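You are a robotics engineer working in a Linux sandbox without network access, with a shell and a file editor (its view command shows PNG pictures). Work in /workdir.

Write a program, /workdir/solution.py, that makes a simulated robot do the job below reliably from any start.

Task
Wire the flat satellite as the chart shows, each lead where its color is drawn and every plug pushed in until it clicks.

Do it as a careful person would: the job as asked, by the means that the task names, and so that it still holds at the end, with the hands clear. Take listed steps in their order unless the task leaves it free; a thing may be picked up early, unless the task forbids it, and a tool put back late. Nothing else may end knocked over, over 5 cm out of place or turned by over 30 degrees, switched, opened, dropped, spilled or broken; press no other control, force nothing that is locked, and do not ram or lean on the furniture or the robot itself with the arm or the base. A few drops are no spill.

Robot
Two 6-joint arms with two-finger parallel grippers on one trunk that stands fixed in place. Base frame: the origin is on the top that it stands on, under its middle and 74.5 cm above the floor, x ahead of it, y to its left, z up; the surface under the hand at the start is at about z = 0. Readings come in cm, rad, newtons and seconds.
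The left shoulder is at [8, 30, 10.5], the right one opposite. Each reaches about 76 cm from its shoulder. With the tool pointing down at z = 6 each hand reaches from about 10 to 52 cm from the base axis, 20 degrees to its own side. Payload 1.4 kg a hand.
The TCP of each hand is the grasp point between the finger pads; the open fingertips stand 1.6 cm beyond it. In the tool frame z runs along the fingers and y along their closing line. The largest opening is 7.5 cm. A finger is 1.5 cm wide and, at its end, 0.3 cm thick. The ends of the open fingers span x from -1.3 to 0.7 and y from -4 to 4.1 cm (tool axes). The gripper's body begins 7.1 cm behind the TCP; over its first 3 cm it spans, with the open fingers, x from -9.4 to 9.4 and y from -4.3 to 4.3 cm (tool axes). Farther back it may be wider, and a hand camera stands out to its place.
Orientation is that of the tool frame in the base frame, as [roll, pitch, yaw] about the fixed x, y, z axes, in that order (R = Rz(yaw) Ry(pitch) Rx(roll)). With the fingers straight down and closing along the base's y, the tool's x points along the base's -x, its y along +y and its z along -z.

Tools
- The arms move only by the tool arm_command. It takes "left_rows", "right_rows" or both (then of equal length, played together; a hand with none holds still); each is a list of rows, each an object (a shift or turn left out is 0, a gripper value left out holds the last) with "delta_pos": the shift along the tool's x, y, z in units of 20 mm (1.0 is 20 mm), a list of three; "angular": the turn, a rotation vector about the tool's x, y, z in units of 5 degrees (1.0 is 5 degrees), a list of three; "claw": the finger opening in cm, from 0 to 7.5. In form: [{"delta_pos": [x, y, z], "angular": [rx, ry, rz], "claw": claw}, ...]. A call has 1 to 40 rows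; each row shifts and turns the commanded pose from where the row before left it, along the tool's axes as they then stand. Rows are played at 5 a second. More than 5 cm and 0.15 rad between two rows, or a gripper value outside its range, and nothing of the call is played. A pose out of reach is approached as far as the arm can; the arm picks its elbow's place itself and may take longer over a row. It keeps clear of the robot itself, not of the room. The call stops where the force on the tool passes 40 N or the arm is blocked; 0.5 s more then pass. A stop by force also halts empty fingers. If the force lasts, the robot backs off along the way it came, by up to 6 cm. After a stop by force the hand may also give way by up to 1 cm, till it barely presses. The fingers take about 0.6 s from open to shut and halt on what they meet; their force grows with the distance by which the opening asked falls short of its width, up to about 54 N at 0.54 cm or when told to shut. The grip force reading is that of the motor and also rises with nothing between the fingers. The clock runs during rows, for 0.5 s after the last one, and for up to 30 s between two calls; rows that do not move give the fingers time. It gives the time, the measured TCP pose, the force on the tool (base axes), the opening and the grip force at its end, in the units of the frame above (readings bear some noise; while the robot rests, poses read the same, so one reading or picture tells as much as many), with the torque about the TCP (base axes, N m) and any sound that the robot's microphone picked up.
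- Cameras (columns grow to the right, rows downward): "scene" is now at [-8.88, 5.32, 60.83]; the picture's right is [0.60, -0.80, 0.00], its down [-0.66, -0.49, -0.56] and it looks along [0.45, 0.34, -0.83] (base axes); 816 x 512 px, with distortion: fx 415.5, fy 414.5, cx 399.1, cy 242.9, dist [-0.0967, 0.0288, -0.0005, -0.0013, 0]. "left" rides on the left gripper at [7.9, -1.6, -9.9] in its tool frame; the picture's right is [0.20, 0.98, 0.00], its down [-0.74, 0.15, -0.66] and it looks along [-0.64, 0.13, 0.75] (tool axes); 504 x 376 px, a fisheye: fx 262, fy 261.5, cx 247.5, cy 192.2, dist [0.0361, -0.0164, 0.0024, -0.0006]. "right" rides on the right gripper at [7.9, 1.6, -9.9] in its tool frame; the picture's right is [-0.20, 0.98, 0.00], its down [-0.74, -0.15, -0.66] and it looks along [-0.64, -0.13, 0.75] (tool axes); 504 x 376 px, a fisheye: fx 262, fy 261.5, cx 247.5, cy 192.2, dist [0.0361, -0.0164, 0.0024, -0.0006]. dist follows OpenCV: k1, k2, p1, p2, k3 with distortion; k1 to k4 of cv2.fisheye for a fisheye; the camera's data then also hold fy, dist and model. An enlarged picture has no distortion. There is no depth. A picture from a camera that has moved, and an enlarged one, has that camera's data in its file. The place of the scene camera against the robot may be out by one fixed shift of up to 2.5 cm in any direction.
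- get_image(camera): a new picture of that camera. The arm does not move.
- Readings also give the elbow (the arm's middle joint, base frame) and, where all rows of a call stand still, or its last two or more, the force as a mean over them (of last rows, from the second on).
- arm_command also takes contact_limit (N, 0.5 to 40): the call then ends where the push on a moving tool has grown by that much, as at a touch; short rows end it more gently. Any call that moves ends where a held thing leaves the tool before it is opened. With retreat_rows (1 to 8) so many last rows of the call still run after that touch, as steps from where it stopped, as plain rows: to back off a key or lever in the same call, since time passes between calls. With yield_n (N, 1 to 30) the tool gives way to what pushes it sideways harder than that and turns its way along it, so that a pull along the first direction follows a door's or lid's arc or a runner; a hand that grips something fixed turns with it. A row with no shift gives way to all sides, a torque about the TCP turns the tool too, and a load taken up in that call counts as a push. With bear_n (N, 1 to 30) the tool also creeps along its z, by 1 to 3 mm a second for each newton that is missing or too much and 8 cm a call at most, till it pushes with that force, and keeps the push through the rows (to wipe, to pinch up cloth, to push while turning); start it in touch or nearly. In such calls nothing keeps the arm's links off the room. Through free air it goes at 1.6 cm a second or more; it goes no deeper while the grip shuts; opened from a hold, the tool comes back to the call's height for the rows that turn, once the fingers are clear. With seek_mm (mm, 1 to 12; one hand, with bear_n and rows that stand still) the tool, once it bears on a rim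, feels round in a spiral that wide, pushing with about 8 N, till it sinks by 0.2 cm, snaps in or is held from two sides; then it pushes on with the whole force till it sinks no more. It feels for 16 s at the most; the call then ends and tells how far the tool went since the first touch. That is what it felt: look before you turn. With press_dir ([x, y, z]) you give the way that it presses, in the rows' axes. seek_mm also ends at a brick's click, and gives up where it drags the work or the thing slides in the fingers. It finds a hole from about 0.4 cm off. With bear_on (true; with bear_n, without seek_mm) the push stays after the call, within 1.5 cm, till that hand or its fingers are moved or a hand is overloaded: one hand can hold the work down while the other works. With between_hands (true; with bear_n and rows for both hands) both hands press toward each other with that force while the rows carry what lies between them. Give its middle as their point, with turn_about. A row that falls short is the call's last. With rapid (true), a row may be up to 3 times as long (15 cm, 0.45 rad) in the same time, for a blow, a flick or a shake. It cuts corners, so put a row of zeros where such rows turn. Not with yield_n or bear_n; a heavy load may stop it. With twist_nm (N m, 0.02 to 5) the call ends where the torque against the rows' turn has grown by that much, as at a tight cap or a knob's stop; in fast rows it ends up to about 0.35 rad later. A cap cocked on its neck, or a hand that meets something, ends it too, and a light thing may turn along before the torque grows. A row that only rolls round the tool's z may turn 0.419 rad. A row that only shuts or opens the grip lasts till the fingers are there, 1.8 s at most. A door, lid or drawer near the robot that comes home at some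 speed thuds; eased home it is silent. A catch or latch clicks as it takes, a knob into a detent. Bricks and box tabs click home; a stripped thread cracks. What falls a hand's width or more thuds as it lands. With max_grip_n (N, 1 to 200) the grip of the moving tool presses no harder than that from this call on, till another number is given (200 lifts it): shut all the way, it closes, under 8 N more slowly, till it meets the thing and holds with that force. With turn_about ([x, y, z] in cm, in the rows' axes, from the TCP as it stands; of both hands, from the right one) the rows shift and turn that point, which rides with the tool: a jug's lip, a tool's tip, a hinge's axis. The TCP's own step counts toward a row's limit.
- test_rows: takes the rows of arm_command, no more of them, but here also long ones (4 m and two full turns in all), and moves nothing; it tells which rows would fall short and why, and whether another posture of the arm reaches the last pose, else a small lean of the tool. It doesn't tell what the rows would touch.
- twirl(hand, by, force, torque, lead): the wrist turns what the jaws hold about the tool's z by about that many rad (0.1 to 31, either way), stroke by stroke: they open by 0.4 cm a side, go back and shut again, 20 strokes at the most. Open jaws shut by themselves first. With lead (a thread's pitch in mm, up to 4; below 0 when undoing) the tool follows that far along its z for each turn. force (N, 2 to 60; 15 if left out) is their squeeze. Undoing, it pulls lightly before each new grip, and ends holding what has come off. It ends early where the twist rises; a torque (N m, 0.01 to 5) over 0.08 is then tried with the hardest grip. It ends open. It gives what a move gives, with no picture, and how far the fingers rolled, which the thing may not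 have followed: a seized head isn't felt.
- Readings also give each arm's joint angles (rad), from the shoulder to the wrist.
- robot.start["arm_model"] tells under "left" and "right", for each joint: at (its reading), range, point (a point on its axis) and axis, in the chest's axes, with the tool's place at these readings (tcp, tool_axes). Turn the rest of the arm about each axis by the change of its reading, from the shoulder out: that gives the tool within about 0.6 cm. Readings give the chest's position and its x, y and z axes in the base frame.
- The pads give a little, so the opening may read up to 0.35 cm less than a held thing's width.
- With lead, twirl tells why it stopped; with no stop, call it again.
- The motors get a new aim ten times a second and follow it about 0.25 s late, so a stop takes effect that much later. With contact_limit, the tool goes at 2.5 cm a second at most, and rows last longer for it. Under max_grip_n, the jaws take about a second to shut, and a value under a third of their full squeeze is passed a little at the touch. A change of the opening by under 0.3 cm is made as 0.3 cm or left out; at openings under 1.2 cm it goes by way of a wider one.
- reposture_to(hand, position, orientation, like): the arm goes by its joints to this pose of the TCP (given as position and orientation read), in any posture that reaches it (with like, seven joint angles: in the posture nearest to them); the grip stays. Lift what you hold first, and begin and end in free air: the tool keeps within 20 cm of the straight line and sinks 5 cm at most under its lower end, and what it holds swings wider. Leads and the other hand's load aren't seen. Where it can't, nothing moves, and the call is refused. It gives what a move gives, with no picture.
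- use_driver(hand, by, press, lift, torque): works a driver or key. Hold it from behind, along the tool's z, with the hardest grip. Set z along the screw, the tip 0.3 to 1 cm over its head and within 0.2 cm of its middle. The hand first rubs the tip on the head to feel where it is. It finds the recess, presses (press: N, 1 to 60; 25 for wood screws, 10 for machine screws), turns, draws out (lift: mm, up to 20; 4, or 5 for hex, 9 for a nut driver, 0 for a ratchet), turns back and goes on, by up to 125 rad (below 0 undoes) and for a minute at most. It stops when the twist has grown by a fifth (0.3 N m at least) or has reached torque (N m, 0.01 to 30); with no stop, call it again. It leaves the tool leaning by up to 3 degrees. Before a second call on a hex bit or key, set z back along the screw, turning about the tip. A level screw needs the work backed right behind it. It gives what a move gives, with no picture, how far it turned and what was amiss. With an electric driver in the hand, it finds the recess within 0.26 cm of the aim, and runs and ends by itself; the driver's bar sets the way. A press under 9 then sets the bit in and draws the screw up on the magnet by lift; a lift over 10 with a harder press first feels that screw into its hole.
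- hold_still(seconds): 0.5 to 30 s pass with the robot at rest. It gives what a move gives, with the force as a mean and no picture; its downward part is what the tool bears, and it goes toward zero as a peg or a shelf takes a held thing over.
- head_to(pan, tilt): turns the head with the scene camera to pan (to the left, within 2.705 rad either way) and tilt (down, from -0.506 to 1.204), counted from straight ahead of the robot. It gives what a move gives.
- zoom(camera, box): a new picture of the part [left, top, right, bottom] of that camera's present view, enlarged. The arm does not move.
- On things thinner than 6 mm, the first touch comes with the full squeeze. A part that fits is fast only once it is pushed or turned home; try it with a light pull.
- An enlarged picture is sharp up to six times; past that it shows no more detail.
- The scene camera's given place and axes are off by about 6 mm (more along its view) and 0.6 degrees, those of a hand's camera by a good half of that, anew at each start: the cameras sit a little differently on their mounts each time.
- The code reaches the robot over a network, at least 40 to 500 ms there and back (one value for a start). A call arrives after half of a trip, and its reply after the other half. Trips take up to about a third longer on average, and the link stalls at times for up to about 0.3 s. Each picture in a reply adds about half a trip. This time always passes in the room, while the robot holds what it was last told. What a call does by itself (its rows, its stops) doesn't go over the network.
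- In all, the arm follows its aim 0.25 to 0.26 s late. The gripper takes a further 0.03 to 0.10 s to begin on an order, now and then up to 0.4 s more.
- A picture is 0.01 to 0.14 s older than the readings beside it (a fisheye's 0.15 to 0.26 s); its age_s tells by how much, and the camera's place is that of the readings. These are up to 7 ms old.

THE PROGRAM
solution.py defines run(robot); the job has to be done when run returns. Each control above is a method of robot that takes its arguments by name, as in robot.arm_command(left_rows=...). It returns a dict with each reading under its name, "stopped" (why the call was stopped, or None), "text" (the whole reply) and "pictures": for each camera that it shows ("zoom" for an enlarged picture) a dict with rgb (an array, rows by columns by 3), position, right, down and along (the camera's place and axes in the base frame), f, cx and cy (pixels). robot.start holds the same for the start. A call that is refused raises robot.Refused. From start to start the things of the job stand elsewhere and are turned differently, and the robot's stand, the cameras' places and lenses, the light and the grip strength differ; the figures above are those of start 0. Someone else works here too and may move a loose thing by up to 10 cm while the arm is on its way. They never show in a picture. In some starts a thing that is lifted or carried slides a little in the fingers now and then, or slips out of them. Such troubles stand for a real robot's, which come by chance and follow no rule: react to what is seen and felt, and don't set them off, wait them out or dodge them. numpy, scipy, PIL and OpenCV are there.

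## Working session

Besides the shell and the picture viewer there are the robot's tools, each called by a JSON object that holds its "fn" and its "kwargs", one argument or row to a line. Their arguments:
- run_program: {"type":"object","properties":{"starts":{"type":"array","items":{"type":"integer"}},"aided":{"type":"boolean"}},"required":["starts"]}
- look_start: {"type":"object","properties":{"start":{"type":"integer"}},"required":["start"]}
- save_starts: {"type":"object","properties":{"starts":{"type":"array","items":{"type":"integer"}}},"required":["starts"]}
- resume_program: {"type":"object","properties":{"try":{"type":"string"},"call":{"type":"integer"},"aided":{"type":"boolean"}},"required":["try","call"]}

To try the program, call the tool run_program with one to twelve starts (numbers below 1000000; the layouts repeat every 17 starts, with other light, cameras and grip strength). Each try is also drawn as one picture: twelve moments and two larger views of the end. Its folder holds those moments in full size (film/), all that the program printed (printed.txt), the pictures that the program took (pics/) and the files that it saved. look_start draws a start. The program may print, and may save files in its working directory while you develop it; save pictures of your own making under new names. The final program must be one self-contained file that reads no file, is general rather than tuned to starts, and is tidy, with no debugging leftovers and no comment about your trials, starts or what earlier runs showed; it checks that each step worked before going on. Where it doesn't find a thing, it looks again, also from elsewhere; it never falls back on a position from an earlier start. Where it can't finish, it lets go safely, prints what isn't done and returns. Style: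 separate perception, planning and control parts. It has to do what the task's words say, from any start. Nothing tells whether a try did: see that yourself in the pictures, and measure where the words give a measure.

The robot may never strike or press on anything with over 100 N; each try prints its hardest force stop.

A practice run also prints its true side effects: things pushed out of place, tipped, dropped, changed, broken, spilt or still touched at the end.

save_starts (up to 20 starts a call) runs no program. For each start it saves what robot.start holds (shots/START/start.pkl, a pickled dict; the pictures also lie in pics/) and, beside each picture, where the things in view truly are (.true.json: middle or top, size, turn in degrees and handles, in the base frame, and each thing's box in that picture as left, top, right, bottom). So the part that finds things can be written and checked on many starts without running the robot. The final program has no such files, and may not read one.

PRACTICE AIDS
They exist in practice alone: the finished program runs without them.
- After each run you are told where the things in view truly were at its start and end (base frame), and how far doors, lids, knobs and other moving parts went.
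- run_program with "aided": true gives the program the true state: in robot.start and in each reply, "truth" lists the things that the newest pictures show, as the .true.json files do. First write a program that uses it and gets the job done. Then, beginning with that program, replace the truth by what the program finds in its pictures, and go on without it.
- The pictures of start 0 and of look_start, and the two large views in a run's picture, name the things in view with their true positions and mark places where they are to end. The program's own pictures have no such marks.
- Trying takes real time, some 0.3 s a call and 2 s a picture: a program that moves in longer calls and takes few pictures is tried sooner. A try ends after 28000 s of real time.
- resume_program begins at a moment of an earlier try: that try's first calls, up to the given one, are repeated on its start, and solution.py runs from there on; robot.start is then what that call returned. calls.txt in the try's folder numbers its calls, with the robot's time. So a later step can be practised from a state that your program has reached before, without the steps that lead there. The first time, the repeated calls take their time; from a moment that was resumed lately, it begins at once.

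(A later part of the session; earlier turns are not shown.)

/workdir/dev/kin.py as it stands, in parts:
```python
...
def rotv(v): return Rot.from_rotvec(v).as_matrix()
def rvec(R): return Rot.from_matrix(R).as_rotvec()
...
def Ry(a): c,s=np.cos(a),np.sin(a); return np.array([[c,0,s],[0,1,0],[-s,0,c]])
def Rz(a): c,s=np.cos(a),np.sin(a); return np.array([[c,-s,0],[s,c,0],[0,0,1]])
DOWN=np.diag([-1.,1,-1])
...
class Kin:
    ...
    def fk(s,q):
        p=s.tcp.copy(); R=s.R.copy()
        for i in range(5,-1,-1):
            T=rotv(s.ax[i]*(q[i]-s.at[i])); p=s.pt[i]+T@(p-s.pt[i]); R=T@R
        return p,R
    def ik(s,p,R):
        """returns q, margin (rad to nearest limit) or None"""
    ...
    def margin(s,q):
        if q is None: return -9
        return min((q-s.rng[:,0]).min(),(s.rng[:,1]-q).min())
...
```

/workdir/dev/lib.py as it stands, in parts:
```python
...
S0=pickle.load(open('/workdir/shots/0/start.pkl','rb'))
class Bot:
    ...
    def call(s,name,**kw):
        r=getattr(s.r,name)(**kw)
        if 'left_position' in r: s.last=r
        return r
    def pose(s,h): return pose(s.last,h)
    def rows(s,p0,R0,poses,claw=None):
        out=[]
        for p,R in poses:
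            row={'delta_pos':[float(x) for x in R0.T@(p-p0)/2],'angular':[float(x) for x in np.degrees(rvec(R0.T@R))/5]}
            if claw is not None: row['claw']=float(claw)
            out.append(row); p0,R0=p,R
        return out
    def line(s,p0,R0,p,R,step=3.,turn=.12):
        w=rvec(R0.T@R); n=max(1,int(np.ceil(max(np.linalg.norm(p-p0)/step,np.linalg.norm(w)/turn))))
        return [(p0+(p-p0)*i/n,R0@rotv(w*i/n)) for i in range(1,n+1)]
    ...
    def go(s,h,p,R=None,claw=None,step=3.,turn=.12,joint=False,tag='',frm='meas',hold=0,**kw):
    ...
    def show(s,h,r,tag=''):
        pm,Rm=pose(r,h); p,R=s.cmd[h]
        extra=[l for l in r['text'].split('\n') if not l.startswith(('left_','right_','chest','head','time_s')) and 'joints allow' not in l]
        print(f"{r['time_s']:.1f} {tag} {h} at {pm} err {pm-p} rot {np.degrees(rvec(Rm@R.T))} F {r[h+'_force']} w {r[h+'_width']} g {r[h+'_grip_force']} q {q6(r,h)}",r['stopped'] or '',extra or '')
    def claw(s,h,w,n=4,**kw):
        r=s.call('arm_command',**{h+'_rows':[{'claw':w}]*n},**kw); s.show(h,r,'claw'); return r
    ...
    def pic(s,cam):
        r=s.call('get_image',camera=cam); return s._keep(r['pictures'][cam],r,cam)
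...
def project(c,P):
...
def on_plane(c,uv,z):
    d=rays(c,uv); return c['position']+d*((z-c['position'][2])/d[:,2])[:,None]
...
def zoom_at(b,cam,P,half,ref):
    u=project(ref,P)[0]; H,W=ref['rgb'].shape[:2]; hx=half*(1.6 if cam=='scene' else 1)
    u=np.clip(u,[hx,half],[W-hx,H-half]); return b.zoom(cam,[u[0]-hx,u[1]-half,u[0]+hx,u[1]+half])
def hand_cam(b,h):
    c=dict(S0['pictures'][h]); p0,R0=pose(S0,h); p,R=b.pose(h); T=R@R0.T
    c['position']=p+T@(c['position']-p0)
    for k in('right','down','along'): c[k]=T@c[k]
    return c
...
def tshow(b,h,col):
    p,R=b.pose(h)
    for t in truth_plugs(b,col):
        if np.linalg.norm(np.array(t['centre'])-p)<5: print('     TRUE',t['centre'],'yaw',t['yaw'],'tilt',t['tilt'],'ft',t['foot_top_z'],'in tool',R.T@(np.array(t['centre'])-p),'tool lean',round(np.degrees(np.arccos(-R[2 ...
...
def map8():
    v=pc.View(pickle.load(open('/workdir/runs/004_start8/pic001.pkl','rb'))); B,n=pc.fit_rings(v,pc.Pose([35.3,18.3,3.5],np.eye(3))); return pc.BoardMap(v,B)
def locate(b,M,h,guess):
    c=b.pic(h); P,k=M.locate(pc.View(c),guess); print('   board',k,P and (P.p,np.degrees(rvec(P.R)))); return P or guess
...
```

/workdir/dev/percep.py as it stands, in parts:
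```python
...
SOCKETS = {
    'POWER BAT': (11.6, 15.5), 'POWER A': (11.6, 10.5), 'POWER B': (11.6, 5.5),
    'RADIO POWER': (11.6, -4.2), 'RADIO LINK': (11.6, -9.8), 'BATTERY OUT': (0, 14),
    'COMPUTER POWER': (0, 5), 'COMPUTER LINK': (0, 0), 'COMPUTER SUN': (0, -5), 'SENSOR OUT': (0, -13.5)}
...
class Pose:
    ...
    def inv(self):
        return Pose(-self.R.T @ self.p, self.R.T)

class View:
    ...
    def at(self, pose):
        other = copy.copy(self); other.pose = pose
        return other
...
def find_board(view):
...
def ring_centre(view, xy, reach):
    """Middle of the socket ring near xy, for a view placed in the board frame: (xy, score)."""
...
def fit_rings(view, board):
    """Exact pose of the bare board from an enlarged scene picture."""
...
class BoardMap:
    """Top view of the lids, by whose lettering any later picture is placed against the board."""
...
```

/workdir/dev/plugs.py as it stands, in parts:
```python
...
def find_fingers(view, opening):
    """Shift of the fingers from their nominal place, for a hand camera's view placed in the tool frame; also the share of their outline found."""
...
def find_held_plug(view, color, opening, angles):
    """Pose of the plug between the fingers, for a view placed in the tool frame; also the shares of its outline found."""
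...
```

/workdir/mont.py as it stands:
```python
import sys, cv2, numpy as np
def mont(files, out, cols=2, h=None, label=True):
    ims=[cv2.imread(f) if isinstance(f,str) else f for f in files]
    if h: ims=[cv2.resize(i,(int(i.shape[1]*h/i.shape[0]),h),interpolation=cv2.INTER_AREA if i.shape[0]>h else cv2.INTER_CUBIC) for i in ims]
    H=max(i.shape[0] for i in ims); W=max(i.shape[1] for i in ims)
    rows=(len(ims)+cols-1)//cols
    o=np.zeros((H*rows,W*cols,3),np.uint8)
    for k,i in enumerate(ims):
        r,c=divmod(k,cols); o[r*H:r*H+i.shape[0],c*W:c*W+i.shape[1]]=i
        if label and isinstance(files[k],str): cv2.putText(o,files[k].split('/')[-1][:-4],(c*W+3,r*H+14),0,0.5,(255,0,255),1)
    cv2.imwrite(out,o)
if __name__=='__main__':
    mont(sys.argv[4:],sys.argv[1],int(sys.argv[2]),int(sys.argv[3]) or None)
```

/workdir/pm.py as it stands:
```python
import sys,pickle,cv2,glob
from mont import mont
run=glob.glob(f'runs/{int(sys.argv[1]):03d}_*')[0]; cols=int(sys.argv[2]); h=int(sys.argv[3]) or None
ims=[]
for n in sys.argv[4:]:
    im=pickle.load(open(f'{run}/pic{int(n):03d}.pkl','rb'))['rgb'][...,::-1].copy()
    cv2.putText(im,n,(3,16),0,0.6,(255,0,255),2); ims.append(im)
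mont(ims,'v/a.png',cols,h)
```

```bash
cd /workdir; cat >> dev/lib.py <<'E'
import plugs as pl
Pose=pc.Pose
def mount(start,h):
    S=pickle.load(open(f'/workdir/shots/{start}/start.pkl','rb')); v=pc.View(S['pictures'][h]); v=v.at(Pose(*pose(S,h)).inv()@v.pose); return pl.find_fingers(v,7.5)[0]
def tview(b,h,c,d): return pc.View(c).at(Pose(-d,np.eye(3))@Pose(*b.pose(h)).inv()@pc.View(c).pose)
def creep(b,h,p,R,lift=1.0,tag='creep',**kw):
    k=b.k[h]; q=k.ik(p,R); s=np.sign(k.ik(p-[0,0,1],R)-q); s[[0,4,5]]=1
    amp=np.array([.02,.012,.02,.02,.03,.035]); up=k.ik(p+[0,0,lift],R)-q
    ps=[k.fk(q+a*(up-s*amp)) for a in(1,1,.7,.45,.25,.1,0)]; ps[-1]=(p,R)
    r=b.call('arm_command',**{h+'_rows':b.rows(*b.cmd[h],b.line(*b.cmd[h],*ps[0])+ps[1:])},**kw); b.cmd[h]=(p,R); b.show(h,r,tag); return r
def measure(b,h,M,B,d,col,sock,fish=True,rng=(0,45)):
    T=Pose(*b.pose(h))
    if fish:
        v=tview(b,h,b.pic(h),d); P,k=M.locate(v.at(T@v.pose),B); B=P or B
    v=tview(b,h,zoom_at(b,h,T@[0,0,2.2],70,hand_cam(b,h)),d)
    P,fd=pl.find_held_plug(v,col,b.last[h+'_width'],rng); Q=B.inv()@T@P
    vb=v.at(B.inv()@T@v.pose); at,sc=pc.ring_centre(vb,pc.SOCKETS[sock],.4)
    tip=Q@[0,0,2.3]; S=np.r_[pc.SOCKETS[sock],0]
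    print('    B',B.p,np.degrees(rvec(B.R)),'| plug',P.p,'th %.1f'%np.degrees(np.arctan2(P.R[0,2],P.R[2,2])),np.array(fd),'| tip-socket',tip-S,'on lid',vb.on_plane(vb.project(tip),0)-S,'tilt',np.degrees(Q.R[:2,2]),'ring',at is not None and at-S[:2],round(sc,2))
    tshow(b,h,col); return B,P,Q
E
cat > solution.py <<'E'
import sys; sys.path.insert(0,'/workdir/dev')
from lib import *
def run(robot):
    b=Bot(robot); h='left'; M=map8(); B=Pose([33.9,19.35,3.85],np.eye(3)); d=mount(8,h); sock='BATTERY OUT'; S=np.r_[pc.SOCKETS[sock],0]
    creep(b,h,*b.cmd[h])
    for i in range(3):
        B,P,Q=measure(b,h,M,B,d,'red',sock)
        tip=Q@[0,0,2.3]; w=B.R@np.cross(Q.R[:,2],[0,0,-1]); T=Pose(*b.pose(h)); tw=B@tip
        p,R=b.cmd[h]; W=rotv(w*(i==0)); p=p+(W-np.eye(3))@(T.p-tw)+B.R@(S+[0,0,.35]-tip)
        creep(b,h,p,W@R)
    B,P,Q=measure(b,h,M,B,d,'red',sock)
    for i in range(4):
        p,R=b.cmd[h]; r=b.go(h,p-[0,0,.5],R,frm='cmd',step=.25,tag='down'); measure(b,h,M,B,d,'red',sock,fish=False)
E
```

```text
(no output)
```

{"fn": "resume_program", "kwargs": {
  "try": "runs/010_start8",
  "call": 60,
  "aided": true
}}

```text
start 8: the program ran to its end; ended at 94 s after 20 calls; force stops 0; side effects: fs red lead b is still touched; picture: runs/012_start8/film.png
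truly, at the start (base frame, cm): red lead middle [37.7, 44.2, 0.3]; red plug middle [28.3, 47.9, 0.8], turned -99.0 degrees; red plug middle [27.6, 43.7, 0.8], turned -99.0 degrees; orange lead middle [49.1, 52.0, 0.3]; orange plug middle [41.8, 59.0, 0.8], turned -121.0 degrees; orange plug middle [39.6, 55.4, 0.8], turned -121.0 degrees; yellow lead middle [31.3, 58.6, 0.3]; yellow plug middle [21.7, 61.8, 0.8], turned -96.0 degrees; yellow plug middle [21.2, 57.6, 0.8], turned -96.0 degrees; blue lead middle [49.8, -13.7, 0.3]; blue plug middle [39.8, -12.6, 0.8], turned -84.0 degrees; blue plug middle [40.2, -16.8, 0.8], turned -84.0 degrees; green lead middle [27.4, -2.9, 0.3]; green plug middle [17.6, 0.0, 0.8], turned -94.0 degrees; green plug middle [17.3, -4.2, 0.8], turned -94.0 degrees; heater collar middle [35.5, 103.0, 1.4], turned -90.0 degrees
truly, at the end (base frame, cm): red lead middle [38.2, 37.8, 4.6]; red plug middle [28.0, 43.3, 0.8], turned -108.0 degrees; red plug middle [33.4, 33.5, 5.3], turned -96.0 degrees; orange lead middle [49.1, 52.0, 0.3]; orange plug middle [41.8, 59.0, 0.8], turned -121.0 degrees; orange plug middle [39.6, 55.4, 0.8], turned -121.0 degrees; yellow lead middle [31.3, 58.6, 0.3]; yellow plug middle [21.7, 61.8, 0.8], turned -96.0 degrees; yellow plug middle [21.2, 57.6, 0.8], turned -96.0 degrees; blue lead middle [49.8, -13.7, 0.3]; blue plug middle [39.8, -12.6, 0.8], turned -84.0 degrees; blue plug middle [40.2, -16.8, 0.8], turned -84.0 degrees; green lead middle [27.4, -2.9, 0.3]; green plug middle [17.6, 0.0, 0.8], turned -94.0 degrees; green plug middle [17.3, -4.2, 0.8], turned -94.0 degrees; wiring chart middle [61.3, 24.0, 13.3], turned -86.0 degrees
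g [-0.    0.02] 0.83
     TRUE [33.7, 33.4, 6.2] yaw -95.0 tilt 1 ft [3.9, 8.5] in tool [-0.3   0.16  1.6 ] tool lean 19.4
85.8 creep left at [32.72 33.31  7.48] err [ 0.01  0.03 -0.06] rot [-0.16 -0.06 -0.57] F [2.2, 2.2, 2.2] w 1.36 g 56.0 q [-0.14 -0.13  2.14  0.8   1.53 -0.04]  
pic 7 left
pic 8 left
    B [33.57 19.31  3.57] [-0.99  0.51  0.09] | plug [-0.18 -0.    1.74] th 19.1 [1.   0.67 1.  ] | tip-socket [-0.09 -0.01  0.26] on lid [0.2  0.06 0.  ] tilt [0.46 0.22] ring [-0.    0.05] 0.57
     TRUE [33.5, 33.5, 6.1] yaw -96.0 tilt 1 ft [3.7, 8.4] in tool [-0.3   0.16  1.56] tool lean 19.1
88.4 down left at [32.66 33.33  7.19] err [-0.05  0.05  0.15] rot [-0.16 -0.06 -0.57] F [-0.5, 0.3, 3.8] w 1.36 g 56.2 q [-0.14 -0.13  2.15  0.79  1.53 -0.04]  
pic 9 left
    B [33.57 19.31  3.57] [-0.99  0.51  0.09] | plug [-0.2  -0.01  1.71] th 18.5 [1.   0.69 1.  ] | tip-socket [-0.11  0.01  0.01] on lid [-0.09  0.02  0.  ] tilt [1.08 0.4 ] ring [-0.03  0.04] 0.58
     TRUE [33.4, 33.5, 5.8] yaw -96.0 tilt 1 ft [3.5, 8.1] in tool [-0.26  0.14  1.56] tool lean 19.1
90.1 down left at [32.69 33.34  7.01] err [-0.02  0.06  0.47] rot [-0.05 -0.1  -0.53] F [0.2, 0.9, 6.8] w 1.36 g 56.0 q [-0.14 -0.13  2.16  0.78  1.53 -0.04]  
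pic 10 left
    B [33.57 19.31  3.57] [-0.99  0.51  0.09] | plug [-0.17  0.    1.6 ] th 18.1 [1.   0.64 1.  ] | tip-socket [-0.13  0.05 -0.07] on lid [-0.21  0.03  0.  ] tilt [1.57 0.58] ring [-0.03  0.09] 0.47
     TRUE [33.4, 33.5, 5.6] yaw -96.0 tilt 1 ft [3.3, 8.0] in tool [-0.22  0.13  1.57] tool lean 19.1
91.8 down left at [32.7  33.33  6.8 ] err [-0.01  0.05  0.76] rot [-0.04 -0.22 -0.53] F [0.2, 1.0, 9.8] w 1.36 g 56.1 q [-0.14 -0.13  2.17  0.77  1.53 -0.04]  
pic 11 left
    B [33.57 19.31  3.57] [-0.99  0.51  0.09] | plug [-0.21  0.01  1.76] th 19.7 [1.   0.34 1.  ] | tip-socket [-0.08  0.05 -0.42] on lid [-0.56 -0.07  0.  ] tilt [0.11 0.26] ring [-0.    0.07] 0.47
     TRUE [33.4, 33.5, 5.4] yaw -96.0 tilt 1 ft [3.1, 7.8] in tool [-0.21  0.14  1.55] tool lean 19.2
93.5 down left at [32.67 33.34  6.69] err [-0.04  0.06  1.15] rot [-0.02 -0.39 -0.53] F [-0.7, 1.0, 13.3] w 1.36 g 56.4 q [-0.14 -0.13  2.18  0.76  1.53 -0.04]  
pic 12 left
    B [33.57 19.31  3.57] [-0.99  0.51  0.09] | plug [-0.28  0.04  1.84] th 20.7 [1.   0.32 1.  ] | tip-socket [-0.05  0.08 -0.58] on lid [-0.72 -0.07  0.  ] tilt [-0.78 -0.03] ring [-0.01  0.1 ] 0.49
     TRUE [33.4, 33.5, 5.3] yaw -96.0 tilt 1 ft [3.0, 7.7] in tool [-0.24  0.13  1.55] tool lean 19.4
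```

```bash
cd /workdir; grep -v '^pic' runs/012_start8/printed.txt | cut -c1-260; python pm.py 12 4 400 2 4 6 8 9 10 11 12
```

```text
74.9 creep left at [33.03 32.96  7.57] err [ 0.    0.09 -0.1 ] rot [-0.28  0.09 -0.38] F [-0.7, 0.7, 1.4] w 1.36 g 56.1 q [-0.12 -0.13  2.14  0.79  1.55 -0.02]  
    B [33.55 19.31  3.6 ] [-0.97  0.53  0.1 ] | plug [-0.25 -0.01  1.75] th 19.5 [1.   0.57 1.  ] | tip-socket [ 0.32 -0.3   0.34] on lid [ 0.72 -0.2   0.  ] tilt [0.63 1.04] ring [0.01 0.04] 0.83
     TRUE [33.8, 33.2, 6.2] yaw -96.0 tilt 1 ft [3.9, 8.5] in tool [-0.28  0.18  1.55] tool lean 19.6
78.5 creep left at [32.71 33.39  7.69] err [-0.04  0.15  0.  ] rot [-0.28  0.05 -0.49] F [0.4, 1.3, 1.8] w 1.36 g 55.8 q [-0.14 -0.13  2.13  0.81  1.53 -0.05]  
    B [33.58 19.32  3.56] [-0.98  0.51  0.08] | plug [-0.21  0.    1.78] th 19.2 [1.   0.58 1.  ] | tip-socket [-0.09  0.06  0.46] on lid [0.44 0.18 0.  ] tilt [0.25 0.14] ring [-0.02  0.03] 0.73
     TRUE [33.5, 33.6, 6.3] yaw -96.0 tilt 1 ft [4.0, 8.6] in tool [-0.31  0.18  1.57] tool lean 19.0
82.2 creep left at [32.9  33.2   7.61] err [0.06 0.02 0.04] rot [-0.24 -0.35 -0.32] F [0.1, 0.8, 2.0] w 1.36 g 56.0 q [-0.14 -0.13  2.14  0.8   1.53 -0.04]  
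    B [33.59 19.33  3.58] [-0.97  0.51  0.12] | plug [-0.23  0.03  1.76] th 19.4 [1.   0.58 1.  ] | tip-socket [ 0.13 -0.1   0.38] on lid [ 0.57 -0.    0.  ] tilt [0.54 0.09] ring [-0.    0.02] 0.83
     TRUE [33.7, 33.4, 6.2] yaw -95.0 tilt 1 ft [3.9, 8.5] in tool [-0.3   0.16  1.6 ] tool lean 19.4
85.8 creep left at [32.72 33.31  7.48] err [ 0.01  0.03 -0.06] rot [-0.16 -0.06 -0.57] F [2.2, 2.2, 2.2] w 1.36 g 56.0 q [-0.14 -0.13  2.14  0.8   1.53 -0.04]  
    B [33.57 19.31  3.57] [-0.99  0.51  0.09] | plug [-0.18 -0.    1.74] th 19.1 [1.   0.67 1.  ] | tip-socket [-0.09 -0.01  0.26] on lid [0.2  0.06 0.  ] tilt [0.46 0.22] ring [-0.    0.05] 0.57
     TRUE [33.5, 33.5, 6.1] yaw -96.0 tilt 1 ft [3.7, 8.4] in tool [-0.3   0.16  1.56] tool lean 19.1
88.4 down left at [32.66 33.33  7.19] err [-0.05  0.05  0.15] rot [-0.16 -0.06 -0.57] F [-0.5, 0.3, 3.8] w 1.36 g 56.2 q [-0.14 -0.13  2.15  0.79  1.53 -0.04]  
    B [33.57 19.31  3.57] [-0.99  0.51  0.09] | plug [-0.2  -0.01  1.71] th 18.5 [1.   0.69 1.  ] | tip-socket [-0.11  0.01  0.01] on lid [-0.09  0.02  0.  ] tilt [1.08 0.4 ] ring [-0.03  0.04] 0.58
     TRUE [33.4, 33.5, 5.8] yaw -96.0 tilt 1 ft [3.5, 8.1] in tool [-0.26  0.14  1.56] tool lean 19.1
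90.1 down left at [32.69 33.34  7.01] err [-0.02  0.06  0.47] rot [-0.05 -0.1  -0.53] F [0.2, 0.9, 6.8] w 1.36 g 56.0 q [-0.14 -0.13  2.16  0.78  1.53 -0.04]  
    B [33.57 19.31  3.57] [-0.99  0.51  0.09] | plug [-0.17  0.    1.6 ] th 18.1 [1.   0.64 1.  ] | tip-socket [-0.13  0.05 -0.07] on lid [-0.21  0.03  0.  ] tilt [1.57 0.58] ring [-0.03  0.09] 0.47
     TRUE [33.4, 33.5, 5.6] yaw -96.0 tilt 1 ft [3.3, 8.0] in tool [-0.22  0.13  1.57] tool lean 19.1
91.8 down left at [32.7  33.33  6.8 ] err [-0.01  0.05  0.76] rot [-0.04 -0.22 -0.53] F [0.2, 1.0, 9.8] w 1.36 g 56.1 q [-0.14 -0.13  2.17  0.77  1.53 -0.04]  
    B [33.57 19.31  3.57] [-0.99  0.51  0.09] | plug [-0.21  0.01  1.76] th 19.7 [1.   0.34 1.  ] | tip-socket [-0.08  0.05 -0.42] on lid [-0.56 -0.07  0.  ] tilt [0.11 0.26] ring [-0.    0.07] 0.47
     TRUE [33.4, 33.5, 5.4] yaw -96.0 tilt 1 ft [3.1, 7.8] in tool [-0.21  0.14  1.55] tool lean 19.2
93.5 down left at [32.67 33.34  6.69] err [-0.04  0.06  1.15] rot [-0.02 -0.39 -0.53] F [-0.7, 1.0, 13.3] w 1.36 g 56.4 q [-0.14 -0.13  2.18  0.76  1.53 -0.04]  
    B [33.57 19.31  3.57] [-0.99  0.51  0.09] | plug [-0.28  0.04  1.84] th 20.7 [1.   0.32 1.  ] | tip-socket [-0.05  0.08 -0.58] on lid [-0.72 -0.07  0.  ] tilt [-0.78 -0.03] ring [-0.01  0.1 ] 0.49
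     TRUE [33.4, 33.5, 5.3] yaw -96.0 tilt 1 ft [3.0, 7.7] in tool [-0.24  0.13  1.55] tool lean 19.4
```

View /workdir/v/a.png

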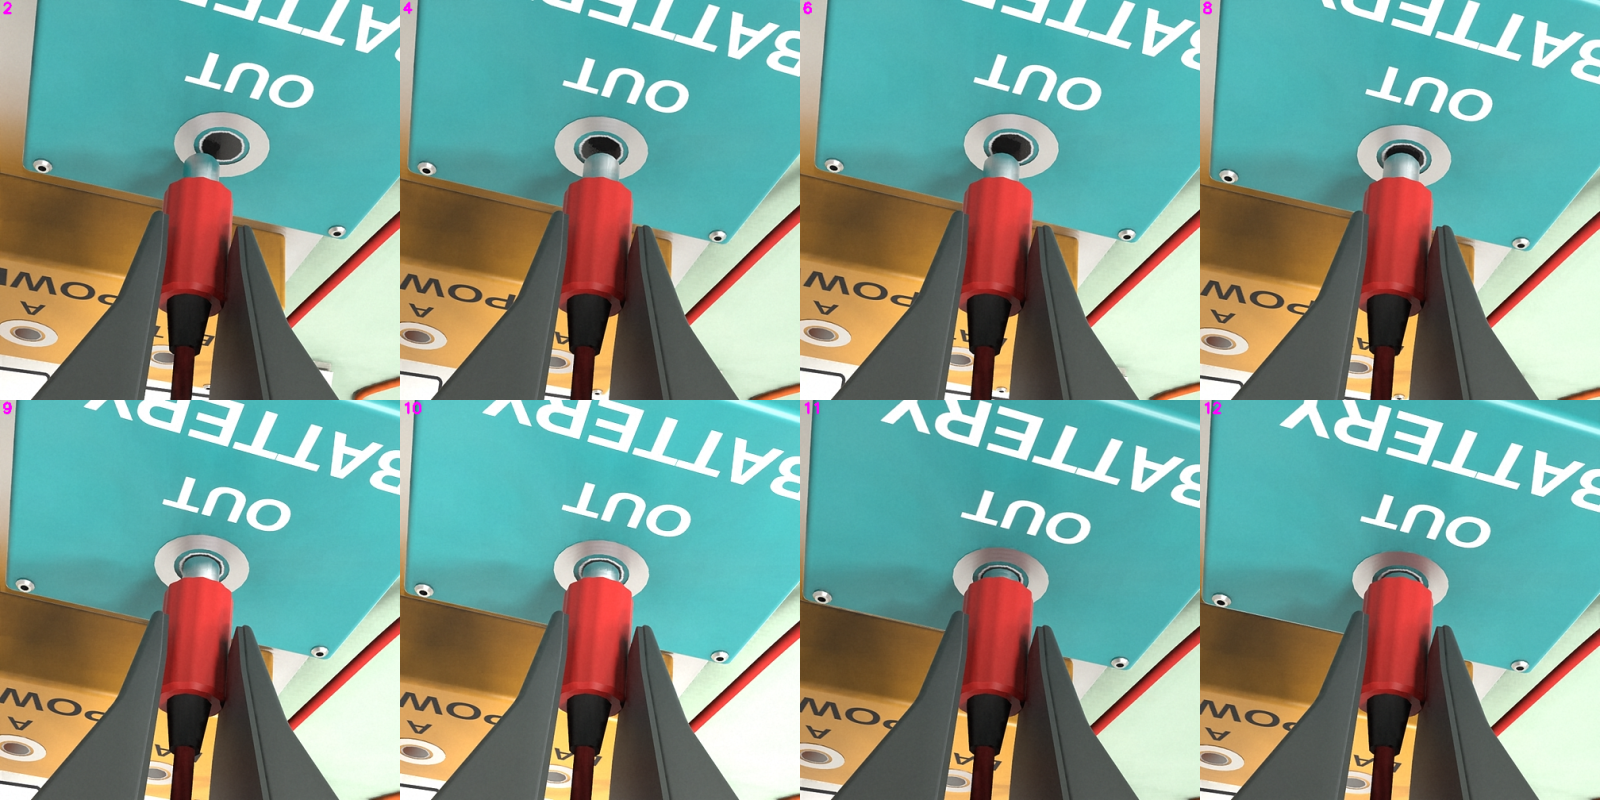

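```bash
cd /workdir; tail -3 runs/012_start8/calls.txt; cat > solution.py <<'E'
import sys; sys.path.insert(0,'/workdir/dev')
from lib import *
def run(robot):
    b=Bot(robot); h='left'; M=map8(); B=Pose([33.57,19.31,3.57],rotv(np.radians([-.99,.51,.09]))); d=mount(8,h); sock='BATTERY OUT'; S=np.r_[pc.SOCKETS[sock],0]
    for i in range(8):
        p,R=b.cmd[h]; r=b.go(h,p-[0,0,.3],R,frm='cmd',step=.15,tag='down'); print({k:v for k,v in r.items() if k not in ('text','truth') and not k.startswith(('left','right','chest','head'))})
        if 'click' in r['text']: print(r['text']); break
    measure(b,h,M,B,d,'red',sock)
    p,R=b.cmd[h]; r=b.go(h,p+[0,0,1.5+.3*i],R,frm='cmd',step=.5,tag='relax')
    measure(b,h,M,B,d,'red',sock,fish=False)
    p,R=b.cmd[h]; r=b.go(h,p+[0,0,1],R,frm='cmd',step=.5,tag='pull')
    measure(b,h,M,B,d,'red',sock,fish=False)
    p,R=b.cmd[h]; r=b.go(h,p-[0,0,1],R,frm='cmd',step=.5,tag='relax')
    b.claw(h,3); b.pic(h)
    p,R=b.cmd[h]; r=b.go(h,p+[-3,0,3],R,frm='cmd',tag='off'); b.pic(h)
    p,R=b.cmd[h]; r=b.go(h,p+[-4,0,6],R,frm='cmd',tag='off'); b.pic(h)
    p,R=b.cmd[h]; r=b.go(h,[15,55,15],Rz(1)@R,frm='cmd',tag='off',joint=True); c=b.pic('scene'); zoom_at(b,'scene',[36,33,4],90,c)
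E
```

```text
78 92.1 s zoom
79 93.5 s arm_command
80 93.8 s zoom
```

{"fn": "resume_program", "kwargs": {
  "try": "runs/012_start8",
  "call": 80,
  "aided": true
}}

```text
start 8: the program ran to its end; ended at 121 s after 24 calls; force stops 0; side effects: none; picture: runs/013_start8/film.png
truly, at the start (base frame, cm): red lead middle [37.7, 44.2, 0.3]; red plug middle [28.3, 47.9, 0.8], turned -99.0 degrees; red plug middle [27.6, 43.7, 0.8], turned -99.0 degrees; orange lead middle [49.1, 52.0, 0.3]; orange plug middle [41.8, 59.0, 0.8], turned -121.0 degrees; orange plug middle [39.6, 55.4, 0.8], turned -121.0 degrees; yellow lead middle [31.3, 58.6, 0.3]; yellow plug middle [21.7, 61.8, 0.8], turned -96.0 degrees; yellow plug middle [21.2, 57.6, 0.8], turned -96.0 degrees; blue lead middle [49.8, -13.7, 0.3]; blue plug middle [39.8, -12.6, 0.8], turned -84.0 degrees; blue plug middle [40.2, -16.8, 0.8], turned -84.0 degrees; green lead middle [27.4, -2.9, 0.3]; green plug middle [17.6, 0.0, 0.8], turned -94.0 degrees; green plug middle [17.3, -4.2, 0.8], turned -94.0 degrees; heater collar middle [35.5, 103.0, 1.4], turned -90.0 degrees
truly, at the end (base frame, cm): red lead middle [38.3, 37.9, 4.3]; red plug middle [28.0, 43.2, 0.8], turned -108.0 degrees; red plug middle [33.5, 33.5, 4.9], turned -95.0 degrees; orange lead middle [49.1, 52.0, 0.3]; orange plug middle [41.8, 59.0, 0.8], turned -121.0 degrees; orange plug middle [39.6, 55.4, 0.8], turned -121.0 degrees; yellow lead middle [31.3, 58.6, 0.3]; yellow plug middle [21.7, 61.8, 0.8], turned -96.0 degrees; yellow plug middle [21.2, 57.6, 0.8], turned -96.0 degrees; blue lead middle [49.8, -13.7, 0.3]; blue plug middle [39.8, -12.6, 0.8], turned -84.0 degrees; blue plug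 middle [40.2, -16.8, 0.8], turned -84.0 degrees; green lead middle [27.4, -2.9, 0.3]; green plug middle [17.6, 0.0, 0.8], turned -94.0 degrees; green plug middle [17.3, -4.2, 0.8], turned -94.0 degrees
7 -0.8  -0.  ] F [-7.0, 1.1, 24.1] w 1.36 g 55.7 q [-0.14 -0.14  2.22  0.71  1.53 -0.04]  
{'stopped': None, 'time_s': 102.8, 'pictures': {}}
104.0 down left at [32.61 33.35  5.89] err [-0.07  0.01  1.6 ] rot [ 0.08 -0.86 -0.  ] F [-5.9, 0.0, 25.2] w 1.36 g 56.2 q [-0.14 -0.14  2.22  0.71  1.53 -0.04]  
{'stopped': None, 'time_s': 104.0, 'pictures': {}}
pic 1 left
pic 2 left
    B [33.54 19.4   3.21] [-1.09  1.21  0.14] | plug [-0.02  0.02  1.72] th 28.3 [0.76 0.13 1.  ] | tip-socket [-0.57 -0.09 -0.95] on lid [-1.68 -0.34  0.  ] tilt [-6.65 -1.19] ring [-0.09  0.05] 0.49
     TRUE [33.4, 33.5, 4.9] yaw -96.0 tilt 0 ft [2.6, 7.2] in tool [-0.41  0.1   1.2 ] tool lean 20.3
107.8 relax left at [32.67 33.31  6.31] err [-0.01 -0.03 -1.58] rot [ 0.04 -0.4  -0.  ] F [-5.1, -0.2, -1.3] w 1.36 g 55.7 q [-0.14 -0.13  2.2   0.74  1.53 -0.04]  
pic 3 left
    B [33.57 19.31  3.57] [-0.99  0.51  0.09] | plug [ 0.07 -0.01  1.62] th 29.0 [0.72 0.12 1.  ] | tip-socket [-0.75 -0.06 -0.85] on lid [-1.69 -0.28  0.  ] tilt [-8.5  -1.02] ring [-0.08  0.08] 0.48
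     TRUE [33.4, 33.5, 4.9] yaw -96.0 tilt 1 ft [2.6, 7.2] in tool [-0.22  0.16  1.58] tool lean 19.9
109.7 pull left at [32.74 33.3   6.38] err [ 0.06 -0.04 -2.51] rot [-0.05  0.51  0.  ] F [-4.3, 1.3, -10.1] w 1.36 g 55.7 q [-0.14 -0.12  2.18  0.75  1.53 -0.04]  
pic 4 left
    B [33.57 19.31  3.57] [-0.99  0.51  0.09] | plug [-0.17  0.05  1.74] th 20.5 [0.87 0.01 1.  ] | tip-socket [-0.14  0.06 -0.84] on lid [-1.1  -0.16  0.  ] tilt [-1.02  0.18] ring [-0.08  0.11] 0.49
     TRUE [33.5, 33.5, 4.9] yaw -96.0 tilt 2 ft [2.6, 7.3] in tool [-0.25  0.17  1.65] tool lean 19.0
111.4 relax left at [32.76 33.34  6.35] err [ 0.08  0.   -1.54] rot [-0.08  0.8   0.29] F [0.2, 1.1, -0.1] w 1.36 g 55.7 q [-0.14 -0.11  2.17  0.76  1.53 -0.04]  
113.2 claw left at [32.76 33.32  6.34] err [ 0.08 -0.02 -1.55] rot [-0.08  0.8   0.17] F [-1.9, 0.4, 0.2] w 2.96 g 0.0 q [-0.14 -0.11  2.17  0.76  1.53 -0.04]  
pic 5 left
114.8 off left at [29.84 33.21  8.93] err [ 0.16 -0.13 -1.96] rot [-0.06  1.15  0.42] F [1.4, -0.8, -0.2] w 2.96 g 0.0 q [-0.15 -0.24  2.17  0.89  1.53 -0.05]  
pic 6 left
116.7 off left at [25.92 33.24 14.91] err [ 0.24 -0.1  -1.98] rot [0.16 1.17 0.61] F [-0.4, -0.6, -2.8] w 2.96 g 0.0 q [-0.18 -0.39  2.03  1.18  1.53 -0.07]  
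pic 7 left
120.0 off left at [14.98 54.28 13.4 ] err [-0.02 -0.72 -1.6 ] rot [-0.67  1.08  0.28] F [0.2, -2.0, -1.2] w 2.96 g 0.0 q [-1.23 -0.18  1.94  1.06  1.52 -0.13]  
pic 8 scene
pic 9 scene
```

```bash
cd /workdir; grep -v '^pic' runs/013_start8/printed.txt | cut -c1-260; python pm.py 13 4 400 2 3 4 5 6 7 9
```

```text
95.5 down left at [32.66 33.34  6.63] err [-0.02  0.    0.24] rot [ 0.02 -0.17  0.  ] F [-1.1, 0.6, 15.9] w 1.36 g 55.8 q [-0.14 -0.13  2.18  0.75  1.53 -0.04]  
{'stopped': None, 'time_s': 95.5, 'pictures': {}}
96.7 down left at [32.65 33.35  6.24] err [-0.03  0.01  0.15] rot [ 0.03 -0.29  0.  ] F [-2.5, 0.2, 15.3] w 1.36 g 56.1 q [-0.14 -0.13  2.2   0.73  1.53 -0.04]  ['heard: snap']
{'stopped': None, 'time_s': 96.7, 'heard': 'snap', 'pictures': {}}
97.9 down left at [32.65 33.33  6.23] err [-0.03 -0.01  0.44] rot [ 0.03 -0.29  0.  ] F [-3.3, 1.0, 16.8] w 1.36 g 56.0 q [-0.14 -0.13  2.2   0.73  1.53 -0.04]  
{'stopped': None, 'time_s': 97.9, 'pictures': {}}
99.2 down left at [32.65 33.35  6.22] err [-0.03  0.01  0.73] rot [ 0.04 -0.4  -0.  ] F [-3.1, -0.6, 18.2] w 1.36 g 56.1 q [-0.14 -0.13  2.2   0.73  1.53 -0.04]  
{'stopped': None, 'time_s': 99.2, 'pictures': {}}
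100.4 down left at [32.64 33.36  6.19] err [-0.04  0.02  1.  ] rot [ 0.06 -0.68  0.  ] F [-4.3, 0.2, 21.6] w 1.36 g 55.8 q [-0.14 -0.14  2.21  0.72  1.53 -0.04]  
{'stopped': None, 'time_s': 100.4, 'pictures': {}}
101.6 down left at [32.61 33.35  6.05] err [-0.07  0.01  1.16] rot [ 0.07 -0.8  -0.  ] F [-5.1, -0.2, 22.6] w 1.36 g 56.2 q [-0.14 -0.14  2.21  0.72  1.53 -0.04]  
{'stopped': None, 'time_s': 101.6, 'pictures': {}}
102.8 down left at [32.61 33.33  5.92] err [-0.07 -0.01  1.33] rot [ 0.07 -0.8  -0.  ] F [-7.0, 1.1, 24.1] w 1.36 g 55.7 q [-0.14 -0.14  2.22  0.71  1.53 -0.04]  
{'stopped': None, 'time_s': 102.8, 'pictures': {}}
104.0 down left at [32.61 33.35  5.89] err [-0.07  0.01  1.6 ] rot [ 0.08 -0.86 -0.  ] F [-5.9, 0.0, 25.2] w 1.36 g 56.2 q [-0.14 -0.14  2.22  0.71  1.53 -0.04]  
{'stopped': None, 'time_s': 104.0, 'pictures': {}}
    B [33.54 19.4   3.21] [-1.09  1.21  0.14] | plug [-0.02  0.02  1.72] th 28.3 [0.76 0.13 1.  ] | tip-socket [-0.57 -0.09 -0.95] on lid [-1.68 -0.34  0.  ] tilt [-6.65 -1.19] ring [-0.09  0.05] 0.49
     TRUE [33.4, 33.5, 4.9] yaw -96.0 tilt 0 ft [2.6, 7.2] in tool [-0.41  0.1   1.2 ] tool lean 20.3
107.8 relax left at [32.67 33.31  6.31] err [-0.01 -0.03 -1.58] rot [ 0.04 -0.4  -0.  ] F [-5.1, -0.2, -1.3] w 1.36 g 55.7 q [-0.14 -0.13  2.2   0.74  1.53 -0.04]  
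    B [33.57 19.31  3.57] [-0.99  0.51  0.09] | plug [ 0.07 -0.01  1.62] th 29.0 [0.72 0.12 1.  ] | tip-socket [-0.75 -0.06 -0.85] on lid [-1.69 -0.28  0.  ] tilt [-8.5  -1.02] ring [-0.08  0.08] 0.48
     TRUE [33.4, 33.5, 4.9] yaw -96.0 tilt 1 ft [2.6, 7.2] in tool [-0.22  0.16  1.58] tool lean 19.9
109.7 pull left at [32.74 33.3   6.38] err [ 0.06 -0.04 -2.51] rot [-0.05  0.51  0.  ] F [-4.3, 1.3, -10.1] w 1.36 g 55.7 q [-0.14 -0.12  2.18  0.75  1.53 -0.04]  
    B [33.57 19.31  3.57] [-0.99  0.51  0.09] | plug [-0.17  0.05  1.74] th 20.5 [0.87 0.01 1.  ] | tip-socket [-0.14  0.06 -0.84] on lid [-1.1  -0.16  0.  ] tilt [-1.02  0.18] ring [-0.08  0.11] 0.49
     TRUE [33.5, 33.5, 4.9] yaw -96.0 tilt 2 ft [2.6, 7.3] in tool [-0.25  0.17  1.65] tool lean 19.0
111.4 relax left at [32.76 33.34  6.35] err [ 0.08  0.   -1.54] rot [-0.08  0.8   0.29] F [0.2, 1.1, -0.1] w 1.36 g 55.7 q [-0.14 -0.11  2.17  0.76  1.53 -0.04]  
113.2 claw left at [32.76 33.32  6.34] err [ 0.08 -0.02 -1.55] rot [-0.08  0.8   0.17] F [-1.9, 0.4, 0.2] w 2.96 g 0.0 q [-0.14 -0.11  2.17  0.76  1.53 -0.04]  
114.8 off left at [29.84 33.21  8.93] err [ 0.16 -0.13 -1.96] rot [-0.06  1.15  0.42] F [1.4, -0.8, -0.2] w 2.96 g 0.0 q [-0.15 -0.24  2.17  0.89  1.53 -0.05]  
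116.7 off left at [25.92 33.24 14.91] err [ 0.24 -0.1  -1.98] rot [0.16 1.17 0.61] F [-0.4, -0.6, -2.8] w 2.96 g 0.0 q [-0.18 -0.39  2.03  1.18  1.53 -0.07]  
120.0 off left at [14.98 54.28 13.4 ] err [-0.02 -0.72 -1.6 ] rot [-0.67  1.08  0.28] F [0.2, -2.0, -1.2] w 2.96 g 0.0 q [-1.23 -0.18  1.94  1.06  1.52 -0.13]  
```

View /workdir/v/a.png

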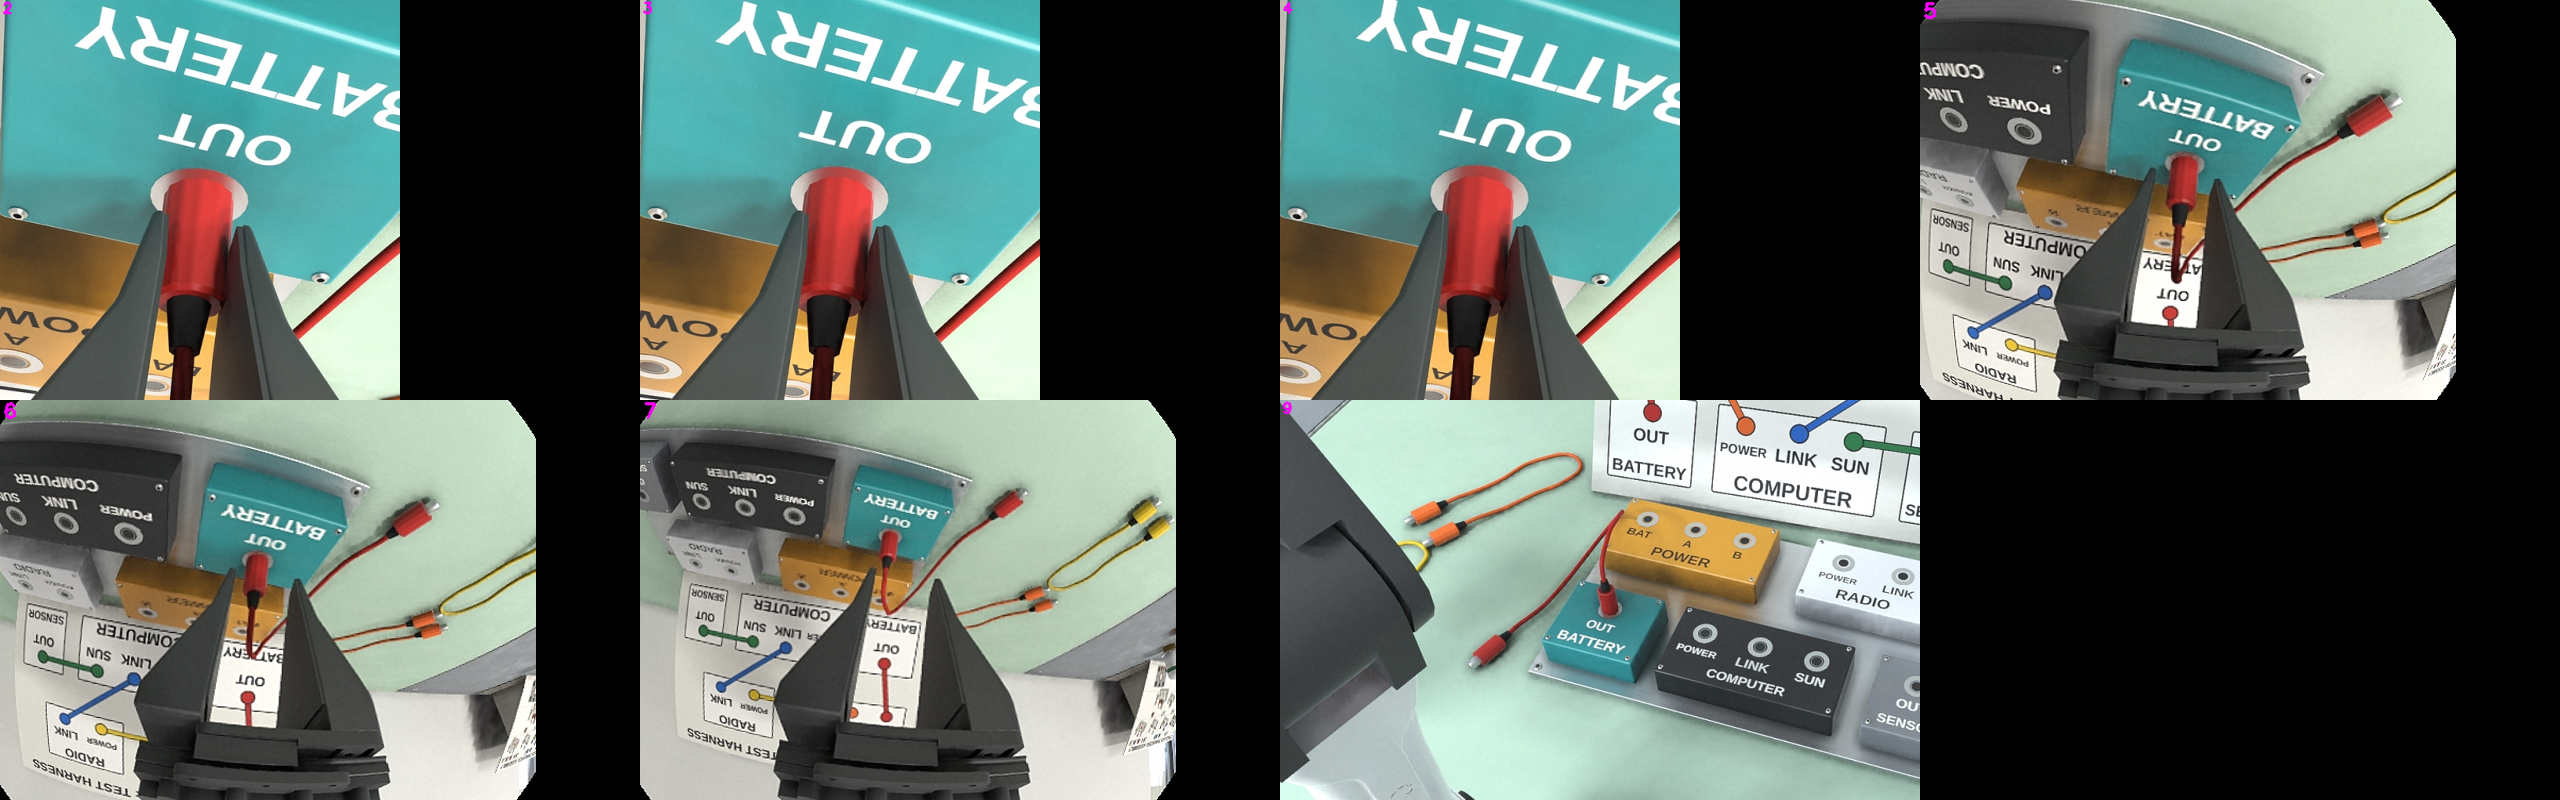

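```bash
cd /workdir; python - <<'E'
import sys; sys.path.insert(0,'dev')
from lib import *
v=pc.View(S0['pictures']['scene'])
for n,uv in dict(pole=(490,478),pole_l=(447,478),pole_r=(536,478),pole_top=(490,436),plate1=(278,293),plate2=(308,264),plate3=(400,334),plate4=(376,369),col_l=(313,315),col_r=(360,318)).items(): print(n,v.on_plane(np.array(uv,float),0))
print(S0['arm_model']['left']['range'])
E
cat > solution.py <<'E'
import sys; sys.path.insert(0,'/workdir/dev')
from lib import *
def run(robot):
    t0=time.time(); b=Bot(robot); h='left'; d=pl.find_fingers(tview(b,h,robot.start['pictures'][h],np.zeros(3)),7.5)[0]; print('mount',d)
    p,R=b.pose(h); b.go(h,p+[-4,0,8],R)
    b.go(h,[10,62,18],Rz(1.4)@DOWN,joint=True,step=4.5,turn=.14)
    c=b.pic('scene'); sc,B=pc.find_board(pc.View(c)); print(sc,B.p)
    z=zoom_at(b,'scene',B@[4,0,0],85,c); B,n=pc.fit_rings(pc.View(z),B); print(B.p,np.degrees(rvec(B.R)),n); M=pc.BoardMap(pc.View(z),B)
    zoom_at(b,'scene',B@[24,0,9],120,c); zoom_at(b,'scene',[25,52,0],70,c); zoom_at(b,'scene',[20,-8,0],110,c)
    b.pic(h)
    for xy,yaw,lean in[((6,12),-1.2,.35),((0,0),-.6,.35),((11,-5),0,.35),((0,-13),0,.5),((0,-13),-1.2,.35)]:
        R=Rz(yaw)@Ry(-lean)@DOWN; p=B@[*xy,8]
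        if b.k[h].margin(b.k[h].ik(p,R))<.02: print('skip'); continue
        b.go(h,p,R,joint=True,step=4.5,turn=.14); T=Pose(*b.pose(h)); v=tview(b,h,b.pic(h),d); P,k=M.locate(v.at(T@v.pose),B)
        print('   board',k,P and (P.p-B.p,np.degrees(rvec(P.R)),'local',P@[*xy,0]-B@[*xy,0]))
    b.pic('scene'); print('real',time.time()-t0,t0%10000)
E
```

```text
pole [ 1.6  -1.76  0.  ]
pole_l [-1.71  2.83  0.  ]
pole_r [ 5.14 -6.74  0.  ]
pole_top [6.14 0.95 0.  ]
plate1 [ 4.42 40.22  0.  ]
plate2 [11.53 40.14  0.  ]
plate3 [10.81 19.85  0.  ]
plate4 [ 4.25 19.39  0.  ]
col_l [ 5.05 32.86  0.  ]
col_r [ 9.17 26.53  0.  ]
[[-2.58309, 3.01942], [-1.53589, 2.05949], [0.0, 0.0], [0.03491, 3.05433], [-1.53589, 1.53589], [0.03491, 3.10669], [-2.05949, 2.05949]]
```

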